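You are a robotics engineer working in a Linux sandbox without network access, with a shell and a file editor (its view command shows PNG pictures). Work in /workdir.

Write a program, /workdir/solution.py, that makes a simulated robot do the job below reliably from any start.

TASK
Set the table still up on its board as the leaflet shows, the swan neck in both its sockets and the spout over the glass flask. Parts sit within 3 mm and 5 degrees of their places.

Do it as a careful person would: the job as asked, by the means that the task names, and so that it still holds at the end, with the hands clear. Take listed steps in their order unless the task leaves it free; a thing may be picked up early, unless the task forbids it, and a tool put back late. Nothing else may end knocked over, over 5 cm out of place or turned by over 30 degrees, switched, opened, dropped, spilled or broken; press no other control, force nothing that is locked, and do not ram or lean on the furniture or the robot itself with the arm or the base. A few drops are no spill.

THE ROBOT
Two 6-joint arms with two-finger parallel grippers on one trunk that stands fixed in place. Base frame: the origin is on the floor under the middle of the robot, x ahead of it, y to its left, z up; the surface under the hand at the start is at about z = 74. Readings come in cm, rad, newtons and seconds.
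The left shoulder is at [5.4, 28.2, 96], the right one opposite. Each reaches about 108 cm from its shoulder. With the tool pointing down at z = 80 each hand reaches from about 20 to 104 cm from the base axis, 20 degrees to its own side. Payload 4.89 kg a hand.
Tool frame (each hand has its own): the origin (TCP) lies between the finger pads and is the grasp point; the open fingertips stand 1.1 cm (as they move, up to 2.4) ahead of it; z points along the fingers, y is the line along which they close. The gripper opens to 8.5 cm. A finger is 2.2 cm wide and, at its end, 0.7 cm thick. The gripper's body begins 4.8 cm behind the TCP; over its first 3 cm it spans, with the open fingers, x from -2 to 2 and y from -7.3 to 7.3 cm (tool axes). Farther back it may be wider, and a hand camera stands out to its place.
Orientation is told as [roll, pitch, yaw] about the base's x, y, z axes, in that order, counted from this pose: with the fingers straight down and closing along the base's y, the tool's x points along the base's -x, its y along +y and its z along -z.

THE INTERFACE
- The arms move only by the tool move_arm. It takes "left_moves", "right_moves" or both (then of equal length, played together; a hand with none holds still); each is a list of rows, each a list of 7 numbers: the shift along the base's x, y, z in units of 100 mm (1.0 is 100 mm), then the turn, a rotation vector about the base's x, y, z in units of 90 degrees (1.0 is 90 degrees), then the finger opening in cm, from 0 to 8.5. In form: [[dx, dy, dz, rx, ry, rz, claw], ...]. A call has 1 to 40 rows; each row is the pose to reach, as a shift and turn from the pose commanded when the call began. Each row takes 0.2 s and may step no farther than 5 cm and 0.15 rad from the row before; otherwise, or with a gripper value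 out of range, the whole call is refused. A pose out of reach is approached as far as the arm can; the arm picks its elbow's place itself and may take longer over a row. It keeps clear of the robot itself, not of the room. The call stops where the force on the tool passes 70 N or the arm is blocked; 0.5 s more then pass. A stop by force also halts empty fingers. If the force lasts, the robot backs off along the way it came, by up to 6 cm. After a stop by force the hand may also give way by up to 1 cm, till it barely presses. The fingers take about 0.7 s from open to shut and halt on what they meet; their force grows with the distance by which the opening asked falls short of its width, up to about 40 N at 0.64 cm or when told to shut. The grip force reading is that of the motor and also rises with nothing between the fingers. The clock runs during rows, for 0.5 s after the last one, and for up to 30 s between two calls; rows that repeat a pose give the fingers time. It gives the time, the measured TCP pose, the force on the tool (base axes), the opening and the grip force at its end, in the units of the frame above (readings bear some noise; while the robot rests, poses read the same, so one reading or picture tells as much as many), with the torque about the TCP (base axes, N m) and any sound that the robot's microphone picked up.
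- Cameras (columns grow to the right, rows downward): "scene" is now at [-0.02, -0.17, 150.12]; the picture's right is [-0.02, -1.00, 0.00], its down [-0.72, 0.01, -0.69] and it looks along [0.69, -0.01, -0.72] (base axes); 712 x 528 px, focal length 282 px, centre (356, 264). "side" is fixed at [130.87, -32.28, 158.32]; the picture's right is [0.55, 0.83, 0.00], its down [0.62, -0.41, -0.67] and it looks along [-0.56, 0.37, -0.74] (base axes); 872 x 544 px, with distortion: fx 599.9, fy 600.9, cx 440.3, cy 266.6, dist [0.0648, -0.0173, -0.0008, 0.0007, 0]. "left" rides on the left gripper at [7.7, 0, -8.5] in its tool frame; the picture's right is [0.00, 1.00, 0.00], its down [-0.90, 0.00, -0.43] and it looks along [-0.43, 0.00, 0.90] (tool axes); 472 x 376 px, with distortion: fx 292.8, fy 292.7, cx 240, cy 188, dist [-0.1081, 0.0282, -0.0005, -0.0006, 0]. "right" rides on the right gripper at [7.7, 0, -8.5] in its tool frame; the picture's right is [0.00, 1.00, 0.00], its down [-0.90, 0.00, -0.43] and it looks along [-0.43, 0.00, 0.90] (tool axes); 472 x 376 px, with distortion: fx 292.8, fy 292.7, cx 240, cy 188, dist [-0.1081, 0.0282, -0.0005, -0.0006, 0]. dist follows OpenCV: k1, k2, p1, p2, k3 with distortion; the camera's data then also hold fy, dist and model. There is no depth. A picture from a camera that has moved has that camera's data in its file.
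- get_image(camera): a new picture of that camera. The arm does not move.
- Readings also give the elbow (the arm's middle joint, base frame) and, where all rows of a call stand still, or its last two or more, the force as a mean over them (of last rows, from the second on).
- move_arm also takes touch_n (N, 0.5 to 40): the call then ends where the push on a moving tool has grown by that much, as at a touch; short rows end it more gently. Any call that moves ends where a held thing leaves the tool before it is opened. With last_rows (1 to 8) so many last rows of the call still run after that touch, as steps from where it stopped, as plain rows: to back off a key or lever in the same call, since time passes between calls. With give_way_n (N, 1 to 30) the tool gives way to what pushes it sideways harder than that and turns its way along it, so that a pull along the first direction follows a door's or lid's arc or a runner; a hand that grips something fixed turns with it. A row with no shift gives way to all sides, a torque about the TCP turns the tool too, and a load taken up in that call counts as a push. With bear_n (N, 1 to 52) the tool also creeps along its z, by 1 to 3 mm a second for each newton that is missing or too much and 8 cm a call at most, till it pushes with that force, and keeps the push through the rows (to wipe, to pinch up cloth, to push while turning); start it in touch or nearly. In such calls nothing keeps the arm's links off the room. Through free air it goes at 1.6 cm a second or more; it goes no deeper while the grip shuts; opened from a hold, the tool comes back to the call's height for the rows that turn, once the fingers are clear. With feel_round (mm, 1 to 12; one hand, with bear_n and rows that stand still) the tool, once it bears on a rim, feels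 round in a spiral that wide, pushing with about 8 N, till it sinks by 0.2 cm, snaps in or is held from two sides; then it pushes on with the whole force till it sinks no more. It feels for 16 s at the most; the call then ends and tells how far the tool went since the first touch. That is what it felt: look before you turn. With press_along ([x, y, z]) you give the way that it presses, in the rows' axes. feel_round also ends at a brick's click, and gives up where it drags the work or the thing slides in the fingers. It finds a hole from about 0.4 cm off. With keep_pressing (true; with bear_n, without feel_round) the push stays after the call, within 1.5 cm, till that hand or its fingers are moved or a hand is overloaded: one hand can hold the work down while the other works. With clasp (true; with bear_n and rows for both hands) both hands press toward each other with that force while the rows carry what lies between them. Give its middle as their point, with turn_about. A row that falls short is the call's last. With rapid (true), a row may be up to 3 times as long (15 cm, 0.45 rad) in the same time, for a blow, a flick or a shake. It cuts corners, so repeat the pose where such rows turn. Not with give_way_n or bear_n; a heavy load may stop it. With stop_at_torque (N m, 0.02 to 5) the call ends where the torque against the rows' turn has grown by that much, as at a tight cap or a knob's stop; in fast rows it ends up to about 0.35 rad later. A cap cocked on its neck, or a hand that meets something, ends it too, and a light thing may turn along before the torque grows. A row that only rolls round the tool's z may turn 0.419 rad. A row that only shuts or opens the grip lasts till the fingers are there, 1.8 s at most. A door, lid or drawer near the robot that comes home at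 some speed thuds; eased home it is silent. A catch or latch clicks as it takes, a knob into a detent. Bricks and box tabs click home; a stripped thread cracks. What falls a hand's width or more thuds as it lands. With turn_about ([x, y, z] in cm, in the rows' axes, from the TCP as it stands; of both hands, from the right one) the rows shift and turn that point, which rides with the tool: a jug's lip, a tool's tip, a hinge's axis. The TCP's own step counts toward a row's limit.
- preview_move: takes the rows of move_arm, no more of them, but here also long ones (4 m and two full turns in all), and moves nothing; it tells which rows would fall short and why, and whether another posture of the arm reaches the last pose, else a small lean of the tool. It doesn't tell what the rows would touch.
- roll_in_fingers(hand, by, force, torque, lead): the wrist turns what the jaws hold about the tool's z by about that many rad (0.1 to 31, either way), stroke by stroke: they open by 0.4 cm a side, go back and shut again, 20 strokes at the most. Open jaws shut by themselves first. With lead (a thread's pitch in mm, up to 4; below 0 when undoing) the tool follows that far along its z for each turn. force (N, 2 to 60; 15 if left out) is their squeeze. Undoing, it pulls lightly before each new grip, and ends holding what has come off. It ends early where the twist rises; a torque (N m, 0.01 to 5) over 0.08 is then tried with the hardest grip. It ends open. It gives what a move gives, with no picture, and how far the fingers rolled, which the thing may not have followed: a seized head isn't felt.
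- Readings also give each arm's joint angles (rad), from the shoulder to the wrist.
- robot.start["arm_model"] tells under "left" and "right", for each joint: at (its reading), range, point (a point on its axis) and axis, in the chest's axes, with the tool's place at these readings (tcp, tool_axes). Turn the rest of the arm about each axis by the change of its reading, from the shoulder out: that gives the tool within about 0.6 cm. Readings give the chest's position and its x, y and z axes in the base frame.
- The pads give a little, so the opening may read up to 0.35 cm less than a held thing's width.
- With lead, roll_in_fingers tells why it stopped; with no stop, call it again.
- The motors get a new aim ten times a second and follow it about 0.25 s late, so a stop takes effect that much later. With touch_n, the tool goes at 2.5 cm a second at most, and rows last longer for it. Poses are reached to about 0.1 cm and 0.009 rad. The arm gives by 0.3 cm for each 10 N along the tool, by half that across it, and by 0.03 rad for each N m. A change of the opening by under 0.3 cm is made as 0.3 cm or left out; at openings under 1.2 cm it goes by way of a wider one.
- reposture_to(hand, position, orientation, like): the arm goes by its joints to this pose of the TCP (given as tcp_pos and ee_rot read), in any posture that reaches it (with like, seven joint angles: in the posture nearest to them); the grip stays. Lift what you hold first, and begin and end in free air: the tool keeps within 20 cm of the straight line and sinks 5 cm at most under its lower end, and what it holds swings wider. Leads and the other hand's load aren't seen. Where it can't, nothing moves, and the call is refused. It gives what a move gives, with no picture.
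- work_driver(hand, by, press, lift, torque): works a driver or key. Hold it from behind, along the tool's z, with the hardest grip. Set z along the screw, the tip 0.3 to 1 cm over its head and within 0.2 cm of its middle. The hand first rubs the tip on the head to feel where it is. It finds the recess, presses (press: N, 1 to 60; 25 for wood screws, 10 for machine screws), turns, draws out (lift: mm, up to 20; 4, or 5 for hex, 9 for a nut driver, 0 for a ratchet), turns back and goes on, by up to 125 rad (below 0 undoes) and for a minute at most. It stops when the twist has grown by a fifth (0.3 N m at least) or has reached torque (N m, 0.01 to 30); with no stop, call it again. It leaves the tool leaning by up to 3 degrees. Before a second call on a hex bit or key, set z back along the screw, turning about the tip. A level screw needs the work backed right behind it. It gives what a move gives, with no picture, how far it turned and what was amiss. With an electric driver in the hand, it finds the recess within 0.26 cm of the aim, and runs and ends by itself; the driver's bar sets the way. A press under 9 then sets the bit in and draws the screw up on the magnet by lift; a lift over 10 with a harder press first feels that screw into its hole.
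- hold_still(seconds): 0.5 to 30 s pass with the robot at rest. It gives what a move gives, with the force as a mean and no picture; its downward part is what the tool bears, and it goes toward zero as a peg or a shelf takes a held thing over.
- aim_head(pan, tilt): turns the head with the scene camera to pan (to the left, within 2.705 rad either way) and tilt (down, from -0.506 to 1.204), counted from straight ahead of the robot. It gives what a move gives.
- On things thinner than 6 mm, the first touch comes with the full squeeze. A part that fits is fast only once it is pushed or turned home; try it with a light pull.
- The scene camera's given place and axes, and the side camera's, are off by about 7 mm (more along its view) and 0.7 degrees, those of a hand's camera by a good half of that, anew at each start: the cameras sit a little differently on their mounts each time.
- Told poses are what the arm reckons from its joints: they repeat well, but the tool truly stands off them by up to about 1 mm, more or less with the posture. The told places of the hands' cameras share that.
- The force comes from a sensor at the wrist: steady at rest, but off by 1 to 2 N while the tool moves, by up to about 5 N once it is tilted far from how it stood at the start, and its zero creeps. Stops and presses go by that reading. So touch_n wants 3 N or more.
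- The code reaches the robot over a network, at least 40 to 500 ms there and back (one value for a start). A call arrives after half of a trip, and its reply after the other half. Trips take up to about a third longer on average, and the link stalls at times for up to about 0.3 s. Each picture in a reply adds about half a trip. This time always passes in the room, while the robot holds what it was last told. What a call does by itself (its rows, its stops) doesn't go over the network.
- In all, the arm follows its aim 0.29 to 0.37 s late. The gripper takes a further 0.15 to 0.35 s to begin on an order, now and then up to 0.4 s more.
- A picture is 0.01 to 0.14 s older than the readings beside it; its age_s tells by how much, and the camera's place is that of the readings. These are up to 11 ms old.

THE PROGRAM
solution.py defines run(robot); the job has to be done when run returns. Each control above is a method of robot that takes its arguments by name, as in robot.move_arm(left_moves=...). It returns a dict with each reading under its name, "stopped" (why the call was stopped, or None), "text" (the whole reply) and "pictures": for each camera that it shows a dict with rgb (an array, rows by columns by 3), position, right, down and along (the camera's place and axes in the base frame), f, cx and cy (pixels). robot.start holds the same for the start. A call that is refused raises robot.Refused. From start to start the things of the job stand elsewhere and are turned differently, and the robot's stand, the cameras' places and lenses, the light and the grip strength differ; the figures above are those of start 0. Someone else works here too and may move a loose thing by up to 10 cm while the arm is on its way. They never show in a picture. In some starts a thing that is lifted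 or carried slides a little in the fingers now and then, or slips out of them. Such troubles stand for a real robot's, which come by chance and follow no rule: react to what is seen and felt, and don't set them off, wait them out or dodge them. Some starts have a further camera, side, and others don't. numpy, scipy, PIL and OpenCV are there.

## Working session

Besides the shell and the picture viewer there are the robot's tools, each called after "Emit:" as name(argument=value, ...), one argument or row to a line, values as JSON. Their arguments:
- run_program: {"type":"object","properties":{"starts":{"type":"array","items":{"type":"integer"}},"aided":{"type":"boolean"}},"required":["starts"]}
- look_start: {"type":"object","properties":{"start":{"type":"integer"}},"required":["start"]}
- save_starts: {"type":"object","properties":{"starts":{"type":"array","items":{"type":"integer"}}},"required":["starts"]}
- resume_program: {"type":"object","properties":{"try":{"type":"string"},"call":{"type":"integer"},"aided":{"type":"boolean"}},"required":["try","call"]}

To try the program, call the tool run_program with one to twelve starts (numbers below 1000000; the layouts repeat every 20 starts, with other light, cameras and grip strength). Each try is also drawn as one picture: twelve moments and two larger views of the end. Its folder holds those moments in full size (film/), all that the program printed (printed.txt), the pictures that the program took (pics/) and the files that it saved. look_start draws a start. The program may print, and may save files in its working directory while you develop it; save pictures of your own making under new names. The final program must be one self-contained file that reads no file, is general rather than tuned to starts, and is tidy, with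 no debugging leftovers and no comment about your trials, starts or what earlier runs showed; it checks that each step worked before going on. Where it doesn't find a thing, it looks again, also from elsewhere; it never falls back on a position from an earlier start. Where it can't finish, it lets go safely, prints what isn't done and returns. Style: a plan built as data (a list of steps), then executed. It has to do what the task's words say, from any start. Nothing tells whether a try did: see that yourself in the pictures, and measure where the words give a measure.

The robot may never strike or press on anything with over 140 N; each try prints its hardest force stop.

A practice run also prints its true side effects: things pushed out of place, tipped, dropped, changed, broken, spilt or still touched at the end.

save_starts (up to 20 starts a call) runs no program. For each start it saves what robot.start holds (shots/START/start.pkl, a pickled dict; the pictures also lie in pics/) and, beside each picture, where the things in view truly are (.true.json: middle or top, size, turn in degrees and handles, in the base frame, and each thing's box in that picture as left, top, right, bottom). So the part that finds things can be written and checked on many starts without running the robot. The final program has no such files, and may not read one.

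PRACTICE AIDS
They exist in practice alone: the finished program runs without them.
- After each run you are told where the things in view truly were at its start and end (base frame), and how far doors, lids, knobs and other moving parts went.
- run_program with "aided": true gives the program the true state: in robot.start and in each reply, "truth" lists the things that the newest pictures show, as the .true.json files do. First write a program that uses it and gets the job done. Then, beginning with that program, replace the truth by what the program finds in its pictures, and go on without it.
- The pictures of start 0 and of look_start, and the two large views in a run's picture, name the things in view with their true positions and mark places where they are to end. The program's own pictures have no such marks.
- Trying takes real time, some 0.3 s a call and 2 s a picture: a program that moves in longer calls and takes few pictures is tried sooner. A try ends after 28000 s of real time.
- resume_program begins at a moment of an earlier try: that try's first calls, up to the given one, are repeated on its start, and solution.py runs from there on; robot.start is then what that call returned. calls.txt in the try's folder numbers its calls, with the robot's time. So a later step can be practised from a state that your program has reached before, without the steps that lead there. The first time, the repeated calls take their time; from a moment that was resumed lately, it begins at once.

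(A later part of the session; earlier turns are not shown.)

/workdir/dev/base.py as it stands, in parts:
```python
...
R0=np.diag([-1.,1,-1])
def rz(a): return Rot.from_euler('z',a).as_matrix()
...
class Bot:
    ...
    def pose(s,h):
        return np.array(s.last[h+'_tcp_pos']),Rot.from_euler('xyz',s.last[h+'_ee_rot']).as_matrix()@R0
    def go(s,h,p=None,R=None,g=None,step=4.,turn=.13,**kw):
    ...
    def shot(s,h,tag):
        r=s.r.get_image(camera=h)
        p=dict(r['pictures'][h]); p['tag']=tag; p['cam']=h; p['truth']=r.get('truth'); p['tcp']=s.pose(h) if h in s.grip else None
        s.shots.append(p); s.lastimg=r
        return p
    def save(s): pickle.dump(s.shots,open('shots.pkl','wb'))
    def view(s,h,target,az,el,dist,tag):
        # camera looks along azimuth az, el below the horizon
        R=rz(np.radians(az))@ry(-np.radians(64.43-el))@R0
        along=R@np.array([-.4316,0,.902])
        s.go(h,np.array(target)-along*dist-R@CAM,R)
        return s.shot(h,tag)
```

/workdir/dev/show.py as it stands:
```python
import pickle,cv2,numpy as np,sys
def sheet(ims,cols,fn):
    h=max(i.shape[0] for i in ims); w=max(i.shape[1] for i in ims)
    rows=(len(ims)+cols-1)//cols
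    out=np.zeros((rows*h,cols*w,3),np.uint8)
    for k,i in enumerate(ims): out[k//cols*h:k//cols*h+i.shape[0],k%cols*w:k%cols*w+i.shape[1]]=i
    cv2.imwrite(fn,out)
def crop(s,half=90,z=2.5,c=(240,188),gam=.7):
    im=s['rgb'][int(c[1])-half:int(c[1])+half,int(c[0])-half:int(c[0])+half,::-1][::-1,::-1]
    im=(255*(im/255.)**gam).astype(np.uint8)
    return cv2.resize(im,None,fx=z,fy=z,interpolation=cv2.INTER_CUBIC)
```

View /workdir/dev/a.png

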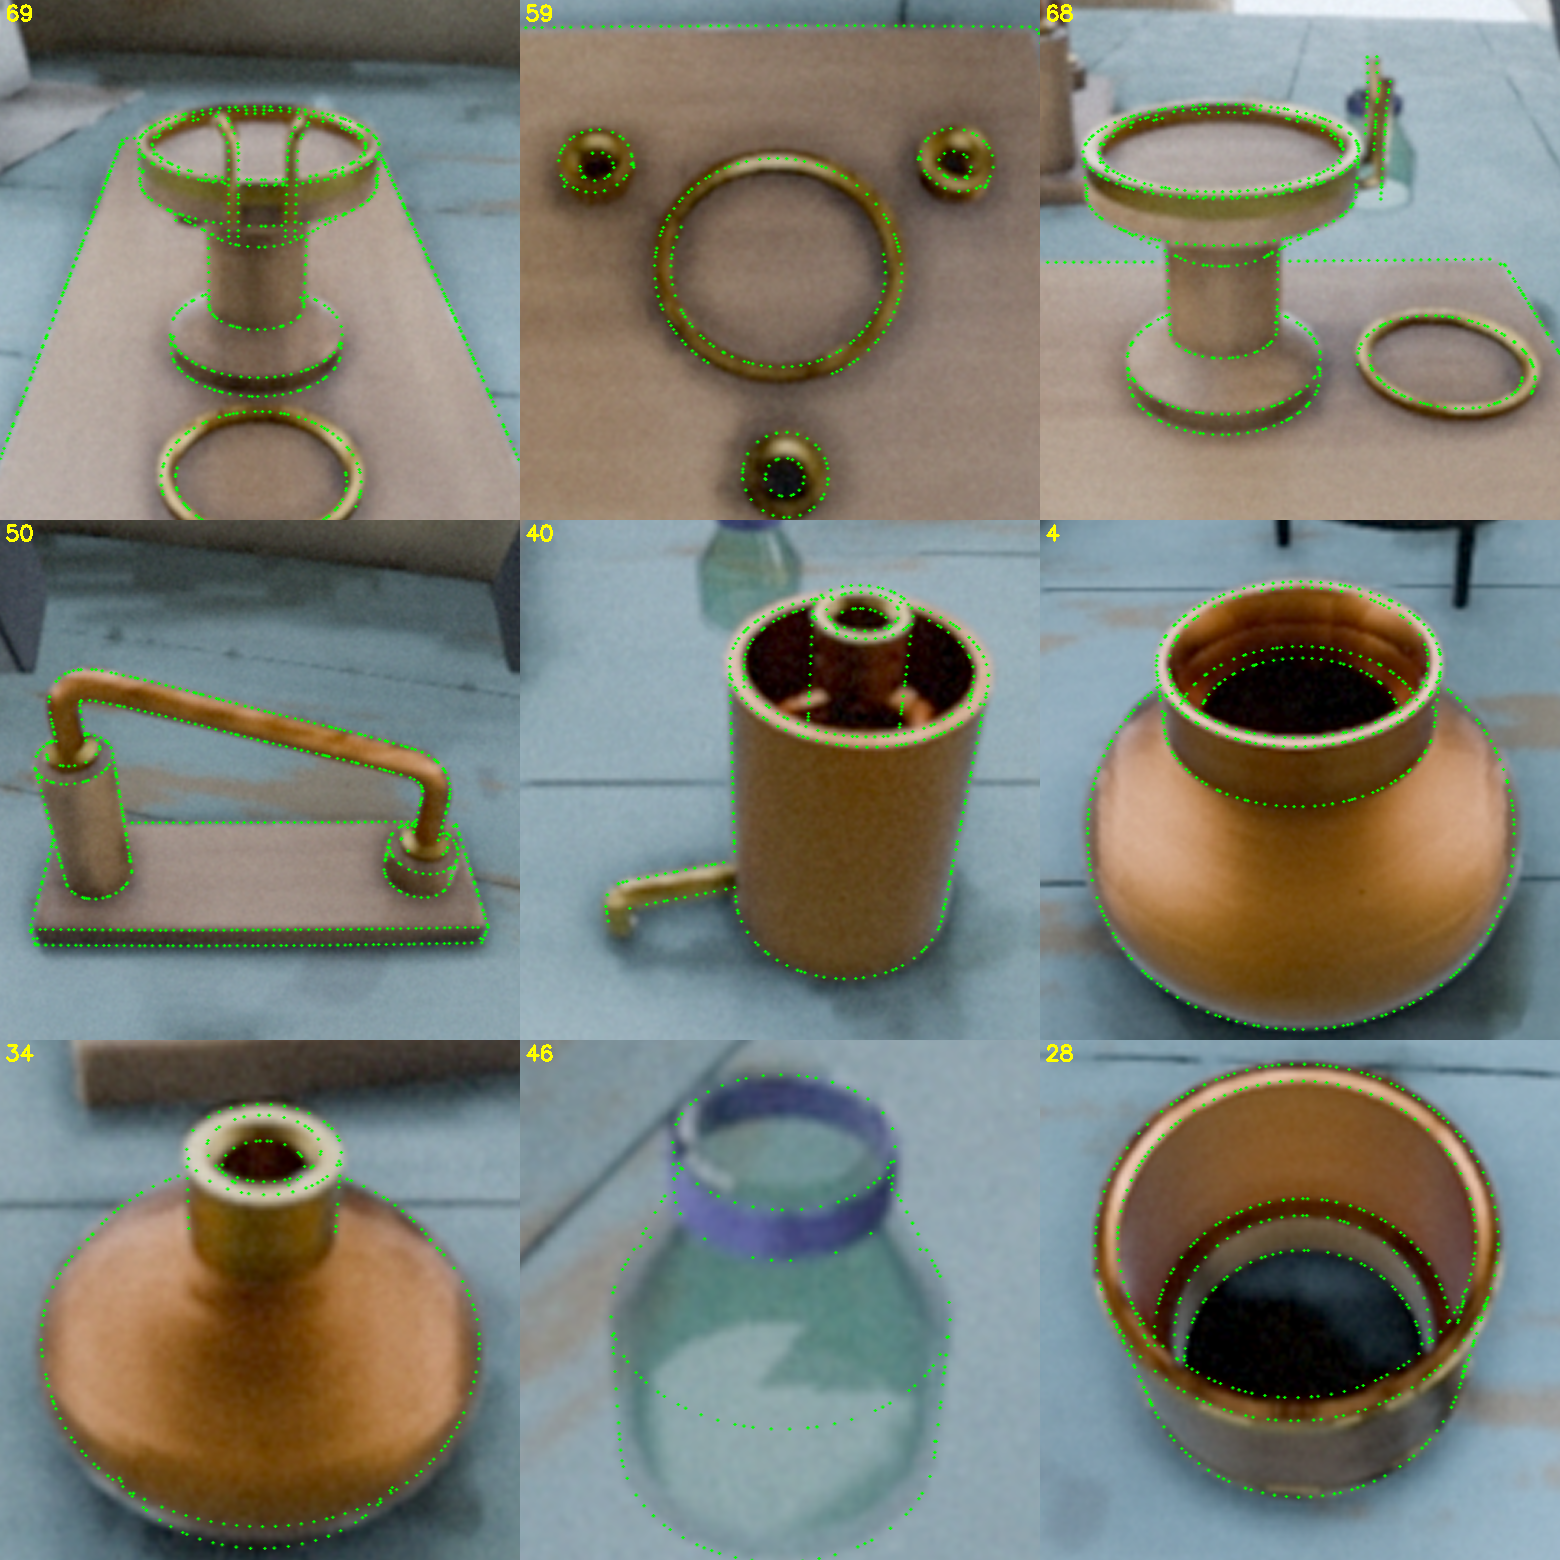

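```bash
cd /workdir; cat dev/base.py > solution.py; cat >> solution.py <<'E'
def run(robot):
    b=Bot(robot)
    T={t['name']:t for t in robot.start['truth']}
    def look(h,tag):
        p=b.shot(h,tag); p['w']=b.last[h+'_grip_width']
        for t in p['truth']: T[t['name']]=t
        return p
    def say(n): print('   TRUE',n,T[n]['centre'],T[n]['yaw'],T[n]['tilt'],T[n]['foot_top_z'])
    def still(h,s=.6):
        b.last=robot.hold_still(seconds=s); print('   still',b.last[h+'_tcp_pos'],b.last[h+'_ee_rot'],b.last[h+'_wrist_force'],b.last[h+'_torque'],b.last[h+'_grip_width'])
    h='left'
    for d in ([1,0,0],[0,0,0],[.003,0,0],[.003,0,0],[0,0,0],[0,.005,0],[0,-.005,0],[-1,0,0],[0,0,0]):
        n=3 if abs(d[0])==1 else 1
        b.last=robot.move_arm(left_moves=[[*(float(x*(k+1)/n) for x in d),0,0,0,8.5] for k in range(n)]); print(d,b.last['left_tcp_pos'],b.last['left_ee_rot']); still(h)
    B=T['still board']; a=np.radians(B['yaw']); bx=np.array([np.cos(a),np.sin(a),0]); bc=np.array([*B['centre'][:2],74.])
    park={'left':[45,55,108],'right':[45,-45,108]}
    def item(h,n,w,gz,seat,off=lambda y:np.zeros(3),yaw=lambda y:0,yaw2=0,off2=np.zeros(3),coff=0,side=np.zeros(3)):
        o='left' if h=='right' else 'right'
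        if np.linalg.norm(b.pose(o)[0]-park[o])>2: b.go(o,park[o],R0)
        for k in range(2):
            t=T[n]; y=np.radians(t['yaw']); c=np.array([*t['centre'][:2],t['foot_top_z'][0]])-coff*np.array([np.cos(y),np.sin(y),0])
            g=c+off(y)+[0,0,gz]; R=rz(yaw(y))@R0
            b.go(h,g+[0,0,[20,7][k]],R,8.5 if k==0 else min(8.5,w+2)); look(h,n+' above')
        t=T[n]; y=np.radians(t['yaw']); c=np.array([*t['centre'][:2],t['foot_top_z'][0]])-coff*np.array([np.cos(y),np.sin(y),0])
        g=c+off(y)+[0,0,gz]; R=rz(yaw(y))@R0
        b.go(h,g+[0,0,7],R); b.go(h,g,R,step=2); still(h); look(h,n+' around')
        b.go(h,g,R,0); still(h); look(h,n+' gripped'); say(n)
        b.go(h,g+[0,0,4],R,step=1); still(h); look(h,n+' lifted'); say(n)
        s=bc+seat[0]*bx+[0,0,seat[1]+gz]+off2; R2=rz(yaw2)@R0; top=max(s[2]+6,87+gz)
        b.go(h,[*g[:2],top],R); b.go(h,[*(s+side)[:2],top],R2,step=3); still(h); look(h,n+' high'); say(n)
        # side look by the other hand
        u=np.radians(40 if o=='right' else -40)
        b.view(o,[*s[:2],top-gz+2],np.degrees(u)*1.7,20,28,n+' seen'); b.go(o,park[o],R0)
        b.go(h,s+side+[0,0,2],R2,step=2); b.go(h,s+[0,0,2],R2); look(h,n+' hover'); say(n)
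        t=T[n]; y=np.radians(t['yaw']); c=np.array([*t['centre'][:2],0])-coff*np.array([np.cos(y),np.sin(y),0])
        e=bc+seat[0]*bx-c; e[2]=0; s=s+e
        b.go(h,s+[0,0,2],R2); still(h)
        b.go(h,s-[0,0,.8],R2,step=.12,touch_n=4); print(b.last['text'].split('\n')[0][:200],[k for k in b.last if not k.startswith(('left','right'))]); still(h); print('   seat at',b.pose(h)[0][2]-gz-74); look(h,n+' seated'); say(n)
        b.go(h,None,R2,min(8.5,w+1.2)); still(h)
        b.go(h,b.pose(h)[0]+[0,0,8],R2,step=2); look(h,n+' done'); say(n); b.go(h,[*s[:2],max(s[2]+8,103)],R2,8.5)
        b.save()
    W=lambda x,p:(x+p/2)%p-p/2
    item('left','spirit burner',4.4,3.,(-8,1.6))
    ty=lambda y:W(y-a,2*np.pi/3)
    item('left','iron trivet',1.,4.3,(-8,1.6),off=lambda y:rz(ty(y))@[0,4.5,0],yaw=ty,off2=np.array([0,4.5,0]))
    item('left','copper boiler',5.8,7.65,(-8,5.5))
    item('left','brass sieve',1.3,4.3,(-8,11.))
    item('left','copper column',5.8,4.,(-8,11.5))
    item('right','onion dome',2.2,6.85,(-8,15.5))
    item('right','glass flask',2.4,6.35,(11,1.6),yaw2=a,side=.6*bx)
    item('right','copper cooler',5.7,6.,(5,7.6),yaw=lambda y:np.radians(55),yaw2=W(np.radians(55)+a-np.radians(T['copper cooler']['yaw']),2*np.pi),coff=1.75)
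    item('right','swan neck pipe',1.,7.5,(-1.5,15.4),yaw=lambda y:y,yaw2=a)
    for az in(0,60): b.view('right',bc+[0,0,12],az,40,35,'end')
    b.save()
E
```

```text
(no output)
```

Emit:
run_program(
  starts=[1],
  aided=true,
)

```text
start 1: the program crashed; ended at 370 s after 251 calls; force stops 0; side effects: alembic flask is still touched; picture: runs/005_start1/film.png
truly, at the start (base frame, cm): still board middle [71.9, 12.3, 79.1], turned 91.0 degrees; spirit burner middle [51.8, 11.8, 75.7], turned -150.0 degrees; iron trivet middle [70.2, 37.1, 76.2], turned -74.0 degrees; copper boiler middle [55.6, 41.8, 77.5], turned 168.0 degrees; brass sieve middle [52.9, 20.2, 75.7], turned -153.0 degrees; copper column middle [71.5, 48.8, 76.5], turned 101.0 degrees; onion dome middle [50.4, -8.9, 76.9], turned -21.0 degrees; copper cooler middle [60.4, -19.9, 78.5], turned -158.0 degrees; swan neck pipe middle [78.8, -14.3, 80.2], turned -98.0 degrees; glass flask middle [58.6, 0.4, 76.5], turned -131.0 degrees; pipe rest middle [78.8, -14.3, 77.7], turned -98.0 degrees
truly, at the end (base frame, cm): still board middle [72.0, 10.7, 79.1], turned 90.0 degrees; spirit burner middle [72.1, 2.7, 77.5], turned -149.0 degrees; iron trivet middle [72.1, 2.7, 78.0], turned -29.0 degrees; copper boiler middle [72.1, 2.8, 83.2], turned 168.0 degrees; brass sieve middle [72.1, 2.9, 86.8], turned -153.0 degrees; copper column middle [72.2, 2.9, 88.2], turned 101.0 degrees; onion dome middle [72.1, 2.9, 92.6], turned -22.0 degrees; copper cooler middle [60.4, -19.9, 78.5], turned -158.0 degrees; swan neck pipe middle [78.8, -14.3, 80.2], turned -98.0 degrees; glass flask middle [71.2, 22.6, 82.5], turned -42.0 degrees; leaflet middle [95.5, 43.1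, 87.3], turned -104.0 degrees; pipe rest middle [78.8, -14.3, 77.7], turned -98.0 degrees
58.6, 0.3, 76.5] -131.0 0 [74.0, 79.0]
go right [58.6   0.4  84.35] err [-0.06  0.   -0.02] 0.006 None [] F [-0.5, 0.1, -0.5] w 2.4 27.6 t 348.9 0.8
   still [58.54, 0.4, 84.35] [-0.005, -0.002, -0.003] [-0.3, 0.3, -0.7] [-0.02, -0.06, 0.0] 2.4
   TRUE glass flask [58.5, 0.3, 80.5] -131.0 0 [78.0, 83.0]
go right [58.6   0.4  93.35] err [0.04 0.04 0.01] 0.007 None [] F [-0.4, 0.0, -0.7] w 2.4 27.7 t 352.2 0.7
go right [71.7  23.9  93.35] err [-1.62 -2.76 -0.07] 0.183 None [] F [-0.2, 0.2, 0.0] w 2.4 28.0 t 355.5 1.4
   still [70.11, 21.11, 93.3] [-0.002, -0.005, 1.403] [-0.1, 0.1, 0.3] [0.0, -0.04, 0.02] 2.4
   TRUE glass flask [70.1, 21.0, 89.4] -50.0 0 [86.9, 92.0]
go left [66.14 37.08 97.9 ] err [-0.03  0.01  0.04] 0.004 None [] F [0.7, 0.0, 0.2] w 8.52 0.0 t 360.4 1.3
go left [ 45.  55. 108.] err [ 0.05 -0.04 -0.09] 0.009 None [] F [0.3, -0.2, -0.3] w 8.52 0.0 t 363.9 1.3
go right [71.7  23.9  83.95] err [-1.27 -1.69  6.33] 0.111 None [] F [-2.4, 2.7, 12.6] w 2.35 28.2 t 365.6 1.0
go right [71.71 23.3  83.95] err [-0.67 -0.76  2.41] 0.055 None [] F [-0.8, 1.8, 0.6] w 2.28 27.8 t 367.0 1.2
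   TRUE glass flask [71.1, 22.6, 82.8] -42.0 48 [79.0, 86.6]
go right [72.32 24.   83.95] err [-1.16 -1.48  2.07] 0.055 None [] F [-0.1, 0.3, -0.3] w 2.28 28.1 t 368.6 1.0
   still [71.14, 22.53, 86.05] [-0.007, -0.007, 1.534] [-0.1, 0.2, 0.0] [-0.01, -0.03, 0.02] 2.28
Traceback (most recent call last):
  File "solution.py", line 87, in run
    item('right','glass flask',2.4,6.35,(11,1.6),yaw2=a,side=.6*bx)
    ~~~~^^^^^^^^^^^^^^^^^^^^^^^^^^^^^^^^^^^^^^^^^^^^^^^^^^^^^^^^^^^
  File "solution.py", line 75, in item
    b.go(h,s-[0,0,.8],R2,step=.12,touch_n=4); print(b.last['text'].split('\n')[0][:200],[k for k in b.last if not k.startswith(('left','right'))]); still(h); print('   seat at',b.pose(h)[0][2]-gz-74); look(h,n+' seated'); say(n)
    ~~~~^^^^^^^^^^^^^^^^^^^^^^^^^^^^^^^^^^^^
  File "solution.py", line 22, in go
    s.last=s.r.move_arm(**{h+'_moves':rows},**kw)
           ~~~~~~~~~~~~^^^^^^^^^^^^^^^^^^^^^^^^^^
Refused: the rows must be a list of 1 to 40 entries
```

```bash
cd /workdir; d=$(ls -d runs/*start1 | tail -1); echo $d; grep -v '^go.*None' $d/printed.txt | cut -c1-170 | head -150
```

```text
runs/005_start1
[1, 0, 0] [63.24, 39.21, 109.13] [0.0, 0.0, 0.0]
   still [63.24, 39.21, 109.14] [0.0, 0.0, 0.0] [0.5, 0.4, 0.2] [-0.05, 0.03, 0.02] 8.52
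[0, 0, 0] [63.36, 39.12, 109.03] [0.0, 0.0, 0.0]
   still [63.36, 39.13, 109.03] [0.0, 0.0, 0.0] [0.3, 0.6, 0.1] [-0.08, 0.03, 0.02] 8.52
[0.003, 0, 0] [63.36, 39.13, 109.03] [0.0, 0.0, 0.0]
   still [63.36, 39.13, 109.03] [0.0, 0.0, 0.0] [0.3, 0.4, 0.1] [-0.07, 0.02, 0.02] 8.52
[0.003, 0, 0] [63.36, 39.13, 109.03] [0.0, 0.0, 0.0]
   still [63.36, 39.13, 109.03] [0.0, 0.0, 0.0] [0.3, 0.3, -0.1] [-0.05, 0.02, 0.02] 8.52
[0, 0, 0] [63.36, 39.13, 109.03] [0.0, 0.0, 0.0]
   still [63.36, 39.13, 109.03] [0.0, 0.0, 0.0] [0.3, 0.6, -0.2] [-0.09, 0.03, 0.02] 8.52
[0, 0.005, 0] [63.44, 39.25, 109.04] [0.0, 0.0, 0.0]
   still [63.43, 39.24, 109.04] [0.0, 0.0, 0.0] [0.0, -0.1, -0.2] [0.01, -0.02, 0.01] 8.52
[0, -0.005, 0] [63.46, 39.13, 109.04] [0.0, 0.0, 0.0]
   still [63.46, 39.14, 109.04] [0.0, 0.0, 0.0] [0.2, 0.0, 0.1] [-0.01, 0.01, 0.01] 8.52
[-1, 0, 0] [53.37, 39.19, 109.0] [-0.002, -0.003, 0.0]
   still [53.37, 39.15, 109.05] [0.0, 0.0, 0.0] [0.4, 0.7, -0.3] [-0.1, 0.04, 0.01] 8.52
[0, 0, 0] [53.37, 39.15, 109.05] [0.0, 0.0, 0.0]
   still [53.37, 39.15, 109.05] [0.0, 0.0, 0.0] [0.7, 0.5, -0.2] [-0.08, 0.09, 0.03] 8.52
   still [51.82, 11.82, 76.96] [0.0, 0.0, 0.0] [0.5, -0.2, 0.7] [0.02, 0.05, 0.01] 6.43
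   still [51.81, 11.82, 77.06] [-0.002, 0.0, 0.0] [0.1, -0.2, 0.4] [0.01, 0.01, 0.01] 4.37
   TRUE spirit burner [51.8, 11.8, 75.7] -150.0 0 [74.0, 77.4]
   still [51.79, 11.78, 80.97] [-0.002, 0.0, 0.0] [0.5, -0.2, -1.1] [0.0, 0.06, 0.0] 4.37
   TRUE spirit burner [51.8, 11.8, 79.6] -150.0 0 [77.9, 81.3]
   still [72.06, 4.32, 89.98] [0.003, -0.002, 0.0] [0.0, 0.2, -1.2] [-0.06, -0.01, 0.02] 4.37
   TRUE spirit burner [72.0, 4.3, 88.6] -150.0 0 [86.9, 90.3]
   TRUE spirit burner [72.0, 4.3, 79.3] -149.0 0 [77.5, 81.0]
   still [72.06, 4.32, 80.6] [-0.005, -0.003, 0.0] [0.3, 0.2, -0.5] [-0.05, 0.04, 0.0] 4.37
go left [72.08  4.3  77.8 ] err [-0.02  0.02  1.05] 0.006 stopped in row 17 (left hand): the force on the tool changed by as much as was asked; the commanded pose now lie
time: 67.4 ['stopped', 'text', 'time', 'chest position', 'chest axes', 'head pan, tilt', 'stopped in row 17 (left hand)', 'truth', 'pictures']
   still [72.06, 4.32, 78.85] [-0.005, -0.003, 0.0] [0.4, 0.4, 0.0] [-0.06, 0.06, 0.0] 4.37
   seat at 1.8499999999999943
   TRUE spirit burner [72.0, 4.3, 77.5] -149.0 0 [75.8, 79.2]
   still [72.06, 4.31, 78.85] [0.004, -0.001, 0.0] [0.2, 0.4, 0.0] [-0.06, 0.01, 0.02] 5.64
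   TRUE spirit burner [72.0, 4.3, 77.5] -149.0 0 [75.8, 79.2]
   still [73.32, 40.32, 78.24] [0.0, -0.003, -0.784] [0.4, 0.1, 0.6] [-0.04, 0.06, 0.0] 3.0
   still [73.44, 40.24, 78.26] [0.003, 0.005, -0.791] [0.6, 0.4, 0.4] [-0.16, 0.1, 0.03] 1.03
   TRUE iron trivet [70.4, 37.1, 76.2] -73.0 0 [74.0, 78.4]
   still [73.38, 40.35, 82.33] [-0.002, 0.002, -0.784] [0.3, 0.2, -2.1] [0.03, -0.04, 0.0] 1.03
   TRUE iron trivet [70.3, 37.1, 80.3] -73.0 0 [78.1, 82.5]
   still [72.03, 8.8, 91.33] [0.0, -0.004, 0.0] [0.4, 0.4, -2.1] [0.02, 0.05, -0.01] 1.03
   TRUE iron trivet [72.2, 4.4, 89.3] -28.0 1 [87.0, 91.6]
   TRUE iron trivet [72.2, 4.4, 79.9] -28.0 1 [77.6, 82.1]
   still [71.95, 8.77, 81.88] [0.0, 0.005, 0.0] [0.3, -0.1, -1.4] [0.1, 0.05, 0.02] 1.03
go left [71.88  8.7  79.1 ] err [ 0.   -0.02  0.95] 0.006 stopped in row 19 (left hand): the force on the tool changed by as much as was asked; the commanded pose now lie
time: 118.7 ['stopped', 'text', 'time', 'chest position', 'chest axes', 'head pan, tilt', 'stopped in row 19 (left hand)', 'truth', 'pictures']
   still [71.87, 8.68, 80.06] [0.004, -0.004, -0.002] [-0.1, 0.2, -2.1] [-0.05, 0.02, -0.05] 1.08
   seat at 1.7600000000000051
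   TRUE iron trivet [71.9, 4.3, 78.0] -28.0 0 [75.8, 80.2]
   still [71.87, 8.69, 80.06] [-0.005, -0.005, -0.002] [0.4, 0.8, 0.0] [-0.12, 0.05, 0.01] 2.21
   TRUE iron trivet [71.9, 4.3, 78.0] -28.0 0 [75.8, 80.2]
   still [55.63, 41.77, 81.72] [0.0, 0.002, 0.005] [0.3, 0.6, 0.0] [-0.09, 0.03, 0.01] 7.85
   still [55.62, 41.77, 81.58] [0.0, 0.002, -0.003] [0.4, 0.5, 0.1] [-0.03, 0.04, 0.02] 5.69
   TRUE copper boiler [55.6, 41.8, 77.5] 168.0 0 [74.0, 81.0]
   still [55.58, 41.81, 85.7] [0.0, 0.002, -0.003] [0.2, 0.4, -3.2] [-0.07, 0.02, 0.0] 5.69
   TRUE copper boiler [55.6, 41.8, 81.6] 168.0 0 [78.1, 85.1]
   still [72.04, 4.3, 94.65] [0.005, -0.005, -0.002] [0.6, 0.6, -2.4] [-0.11, 0.08, 0.0] 5.69
   TRUE copper boiler [72.1, 4.3, 90.6] 168.0 0 [87.0, 94.1]
   TRUE copper boiler [72.1, 4.3, 85.0] 168.0 0 [81.5, 88.5]
   still [71.97, 4.27, 89.23] [-0.003, 0.007, 0.007] [0.6, 0.0, -2.8] [0.01, 0.09, 0.01] 5.69
go left [71.98  4.3  86.35] err [0.01 0.02 1.07] 0.007 stopped in row 18 (left hand): the force on the tool changed by as much as was asked; the commanded pose now lies o
time: 169.8 ['stopped', 'text', 'time', 'chest position', 'chest axes', 'head pan, tilt', 'stopped in row 18 (left hand)', 'truth', 'pictures']
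   still [72.0, 4.32, 87.44] [0.007, 0.002, -0.002] [0.6, 0.3, -2.3] [-0.07, 0.11, 0.02] 5.69
   seat at 5.789999999999992
   TRUE copper boiler [72.0, 4.4, 83.3] 168.0 0 [79.8, 86.9]
   still [72.0, 4.33, 87.45] [-0.002, 0.0, -0.001] [0.4, 0.2, 0.0] [-0.05, 0.04, 0.01] 7.03
   TRUE copper boiler [72.0, 4.3, 83.2] 168.0 0 [79.7, 86.7]
   still [52.94, 20.26, 78.31] [-0.005, -0.002, -0.002] [0.3, -0.3, 0.0] [0.05, 0.01, 0.01] 3.24
   still [52.93, 20.15, 78.33] [0.003, -0.001, 0.007] [-0.1, 0.2, 0.3] [-0.02, -0.02, 0.02] 1.27
   TRUE brass sieve [52.9, 20.2, 75.8] -152.0 0 [74.0, 77.5]
   still [52.88, 20.16, 82.21] [0.002, 0.007, -0.002] [0.1, 0.4, -0.8] [-0.05, -0.01, 0.01] 1.27
   TRUE brass sieve [52.8, 20.2, 79.7] -153.0 1 [77.9, 81.4]
   still [72.08, 4.33, 95.31] [0.0, -0.001, -0.002] [0.2, 0.4, -0.7] [-0.08, 0.0, 0.03] 1.27
   TRUE brass sieve [72.0, 4.3, 92.7] -153.0 0 [91.0, 94.5]
   TRUE brass sieve [72.0, 4.3, 88.7] -153.0 0 [87.0, 90.5]
   still [72.05, 4.31, 91.29] [0.0, -0.002, 0.007] [0.4, 0.2, 0.0] [-0.05, 0.04, 0.03] 1.27
go left [72.08  4.3  88.5 ] err [ 0.03 -0.    0.91] 0.007 stopped in row 20 (left hand): the force on the tool changed by as much as was asked; the commanded pose now lie
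time: 218.6 ['stopped', 'text', 'time', 'chest position', 'chest axes', 'head pan, tilt', 'stopped in row 20 (left hand)', 'truth', 'pictures']
   still [72.11, 4.3, 89.41] [-0.002, 0.006, -0.002] [0.5, -0.1, 0.5] [-0.02, 0.06, 0.03] 1.27
   seat at 11.11
   TRUE brass sieve [72.0, 4.3, 86.9] -152.0 0 [85.1, 88.6]
   still [72.1, 4.3, 89.41] [0.0, -0.002, -0.002] [0.3, 0.3, 0.2] [-0.06, 0.05, 0.02] 2.57
   TRUE brass sieve [72.0, 4.3, 86.8] -152.0 0 [85.1, 88.6]
   still [71.42, 48.84, 78.01] [0.002, 0.002, 0.007] [0.8, 0.1, 0.3] [-0.04, 0.09, 0.02] 7.8
   still [71.52, 48.77, 78.0] [-0.007, 0.002, -0.003] [0.2, 0.4, 0.3] [-0.05, 0.03, 0.03] 5.69
   TRUE copper column [71.5, 48.8, 76.5] 101.0 0 [74.0, 79.0]
   still [71.46, 48.81, 81.93] [0.002, 0.0, -0.004] [0.6, 0.4, -1.2] [-0.07, 0.07, 0.0] 5.69
   TRUE copper column [71.4, 48.8, 80.4] 101.0 1 [77.9, 83.0]
   still [72.04, 4.31, 95.5] [0.0, 0.002, 0.0] [0.5, 0.0, -0.8] [-0.02, 0.06, 0.01] 5.69
   TRUE copper column [72.0, 4.3, 94.0] 101.0 0 [91.5, 96.5]
   TRUE copper column [72.0, 4.3, 90.0] 101.0 0 [87.5, 92.5]
   still [72.05, 4.3, 91.45] [0.0, -0.005, -0.002] [0.3, 0.1, -0.8] [-0.04, 0.04, 0.03] 5.69
go left [72.08  4.3  88.7 ] err [ 0.03 -0.01  1.02] 0.008 stopped in row 18 (left hand): the force on the tool changed by as much as was asked; the commanded pose now lie
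time: 271.3 ['stopped', 'text', 'time', 'chest position', 'chest axes', 'head pan, tilt', 'stopped in row 18 (left hand)', 'truth', 'pictures']
   still [72.11, 4.29, 89.72] [-0.002, 0.002, 0.007] [0.8, 0.2, 0.7] [-0.04, 0.06, 0.03] 5.69
   seat at 11.719999999999999
   TRUE copper column [72.1, 4.3, 88.2] 101.0 0 [85.7, 90.7]
   still [72.1, 4.29, 89.72] [0.0, -0.005, -0.002] [0.7, -0.1, 0.1] [-0.01, 0.08, 0.03] 7.03
   TRUE copper column [72.1, 4.3, 88.2] 101.0 0 [85.7, 90.7]
   still [50.34, -8.85, 80.83] [0.007, 0.002, -0.005] [-0.1, -0.1, 0.4] [0.03, -0.04, 0.03] 4.25
   still [50.45, -8.96, 80.83] [-0.002, 0.0, 0.003] [-0.2, 0.2, 0.4] [-0.08, -0.05, 0.03] 2.21
   TRUE onion dome [50.4, -9.0, 76.9] -22.0 0 [74.0, 79.8]
   still [50.38, -8.87, 84.83] [-0.002, 0.0, 0.003] [-0.4, 0.3, -1.2] [-0.03, -0.08, 0.02] 2.21
   TRUE onion dome [50.3, -8.9, 80.9] -22.0 0 [78.0, 83.8]
   still [72.02, 4.29, 102.29] [0.004, 0.003, 0.003] [-0.9, 0.3, -1.1] [-0.04, -0.17, 0.01] 2.21
   TRUE onion dome [72.0, 4.3, 98.4] -22.0 1 [95.4, 101.3]
   TRUE onion dome [72.0, 4.3, 94.4] -22.0 1 [91.4, 97.3]
   still [72.06, 4.3, 98.4] [0.002, 0.005, 0.004] [-0.3, 0.1, -0.8] [-0.02, -0.08, 0.0] 2.21
go right [72.08  4.3  95.55] err [-0.03  0.03  1.01] 0.008 stopped in row 19 (right hand): the force on the tool changed by as much as was asked; the commanded pose now l
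time: 325.2 ['stopped', 'text', 'time', 'chest position', 'chest axes', 'head pan, tilt', 'stopped in row 19 (right hand)', 'truth', 'pictures']
   still [72.05, 4.33, 96.56] [0.004, -0.003, -0.005] [-0.7, 0.5, 0.2] [-0.08, -0.14, 0.02] 2.21
   seat at 15.710000000000008
   TRUE onion dome [72.0, 4.3, 92.6] -22.0 0 [89.7, 95.5]
   still [72.05, 4.34, 96.57] [-0.005, -0.005, 0.004] [0.0, 0.3, 0.3] [-0.03, -0.04, 0.01] 3.43
   TRUE onion dome [72.1, 4.3, 92.6] -22.0 0 [89.7, 95.5]
   still [58.64, 0.43, 80.35] [-0.005, 0.0, 0.004] [-0.5, 0.4, 0.5] [-0.06, -0.1, 0.0] 4.39
   still [58.64, 0.33, 80.35] [0.004, 0.002, -0.003] [-0.5, -0.1, 0.3] [0.02, -0.1, 0.03] 2.4
   TRUE glass flask [58.6, 0.3, 76.5] -131.0 0 [74.0, 79.0]
   still [58.54, 0.4, 84.35] [-0.005, -0.002, -0.003] [-0.3, 0.3, -0.7] [-0.02, -0.06, 0.0] 2.4
   TRUE glass flask [58.5, 0.3, 80.5] -131.0 0 [78.0, 83.0]
   still [70.11, 21.11, 93.3] [-0.002, -0.005, 1.403] [-0.1, 0.1, 0.3] [0.0, -0.04, 0.02] 2.4
   TRUE glass flask [70.1, 21.0, 89.4] -50.0 0 [86.9, 92.0]
   TRUE glass flask [71.1, 22.6, 82.8] -42.0 48 [79.0, 86.6]
   still [71.14, 22.53, 86.05] [-0.007, -0.007, 1.534] [-0.1, 0.2, 0.0] [-0.01, -0.03, 0.02] 2.28
Traceback (most recent call last):
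  File "solution.py", line 87, in run
    item('right','glass flask',2.4,6.35,(11,1.6),yaw2=a,side=.6*bx)
    ~~~~^^^^^^^^^^^^^^^^^^^^^^^^^^^^^^^^^^^^^^^^^^^^^^^^^^^^^^^^^^^
  File "solution.py", line 75, in item
    b.go(h,s-[0,0,.8],R2,step=.12,touch_n=4); print(b.last['text'].split('\n')[0][:200],[k for k in b.last if not k.startswith(('left','right'))]); still(h); print('   se
    ~~~~^^^^^^^^^^^^^^^^^^^^^^^^^^^^^^^^^^^^
  File "solution.py", line 22, in go
    s.last=s.r.move_arm(**{h+'_moves':rows},**kw)
           ~~~~~~~~~~~~^^^^^^^^^^^^^^^^^^^^^^^^^^
Refused: the rows must be a list of 1 to 40 entries
```

```bash
cd /workdir; grep -m2 'stopped in row' runs/005_start1/printed.txt; python3 - <<'E'
import sys; sys.path.insert(0,'dev')
from show import *
S=pickle.load(open('runs/005_start1/shots.pkl','rb'))
print(len(S),[s['tag'] for s in S[:11]])
def f(s):
    im=(255*(s['rgb'][::-1,::-1,::-1]/255.)**.8).astype(np.uint8); im=cv2.resize(im,None,fx=.85,fy=.85,interpolation=cv2.INTER_AREA); cv2.putText(im,s['tag'],(5,310),0,.5,(0,255,255),1); return im
sheet([f(s) for s in S if s['tag'].split()[-1] in('lifted','high','hover','done') and s['tag'].split()[1] in('trivet','boiler','sieve','dome')],4,'dev/a.png')
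sheet([crop(s,100,2.2) for s in S if s['tag'].endswith('seen')],3,'dev/b.png')
E
```

```text
go left [72.08  4.3  77.8 ] err [-0.02  0.02  1.05] 0.006 stopped in row 17 (left hand): the force on the tool changed by as much as was asked; the commanded pose now lies on the row's line, as far along as the tool got [] F [0.2, 0.5, 0.4] w 4.37 27.5 t 67.4 1.2
time: 67.4 ['stopped', 'text', 'time', 'chest position', 'chest axes', 'head pan, tilt', 'stopped in row 17 (left hand)', 'truth', 'pictures']
60 ['spirit burner above', 'spirit burner above', 'spirit burner around', 'spirit burner gripped', 'spirit burner lifted', 'spirit burner high', 'spirit burner seen', 'spirit burner hover', 'spirit burner seated', 'spirit burner done', 'iron trivet above']
```

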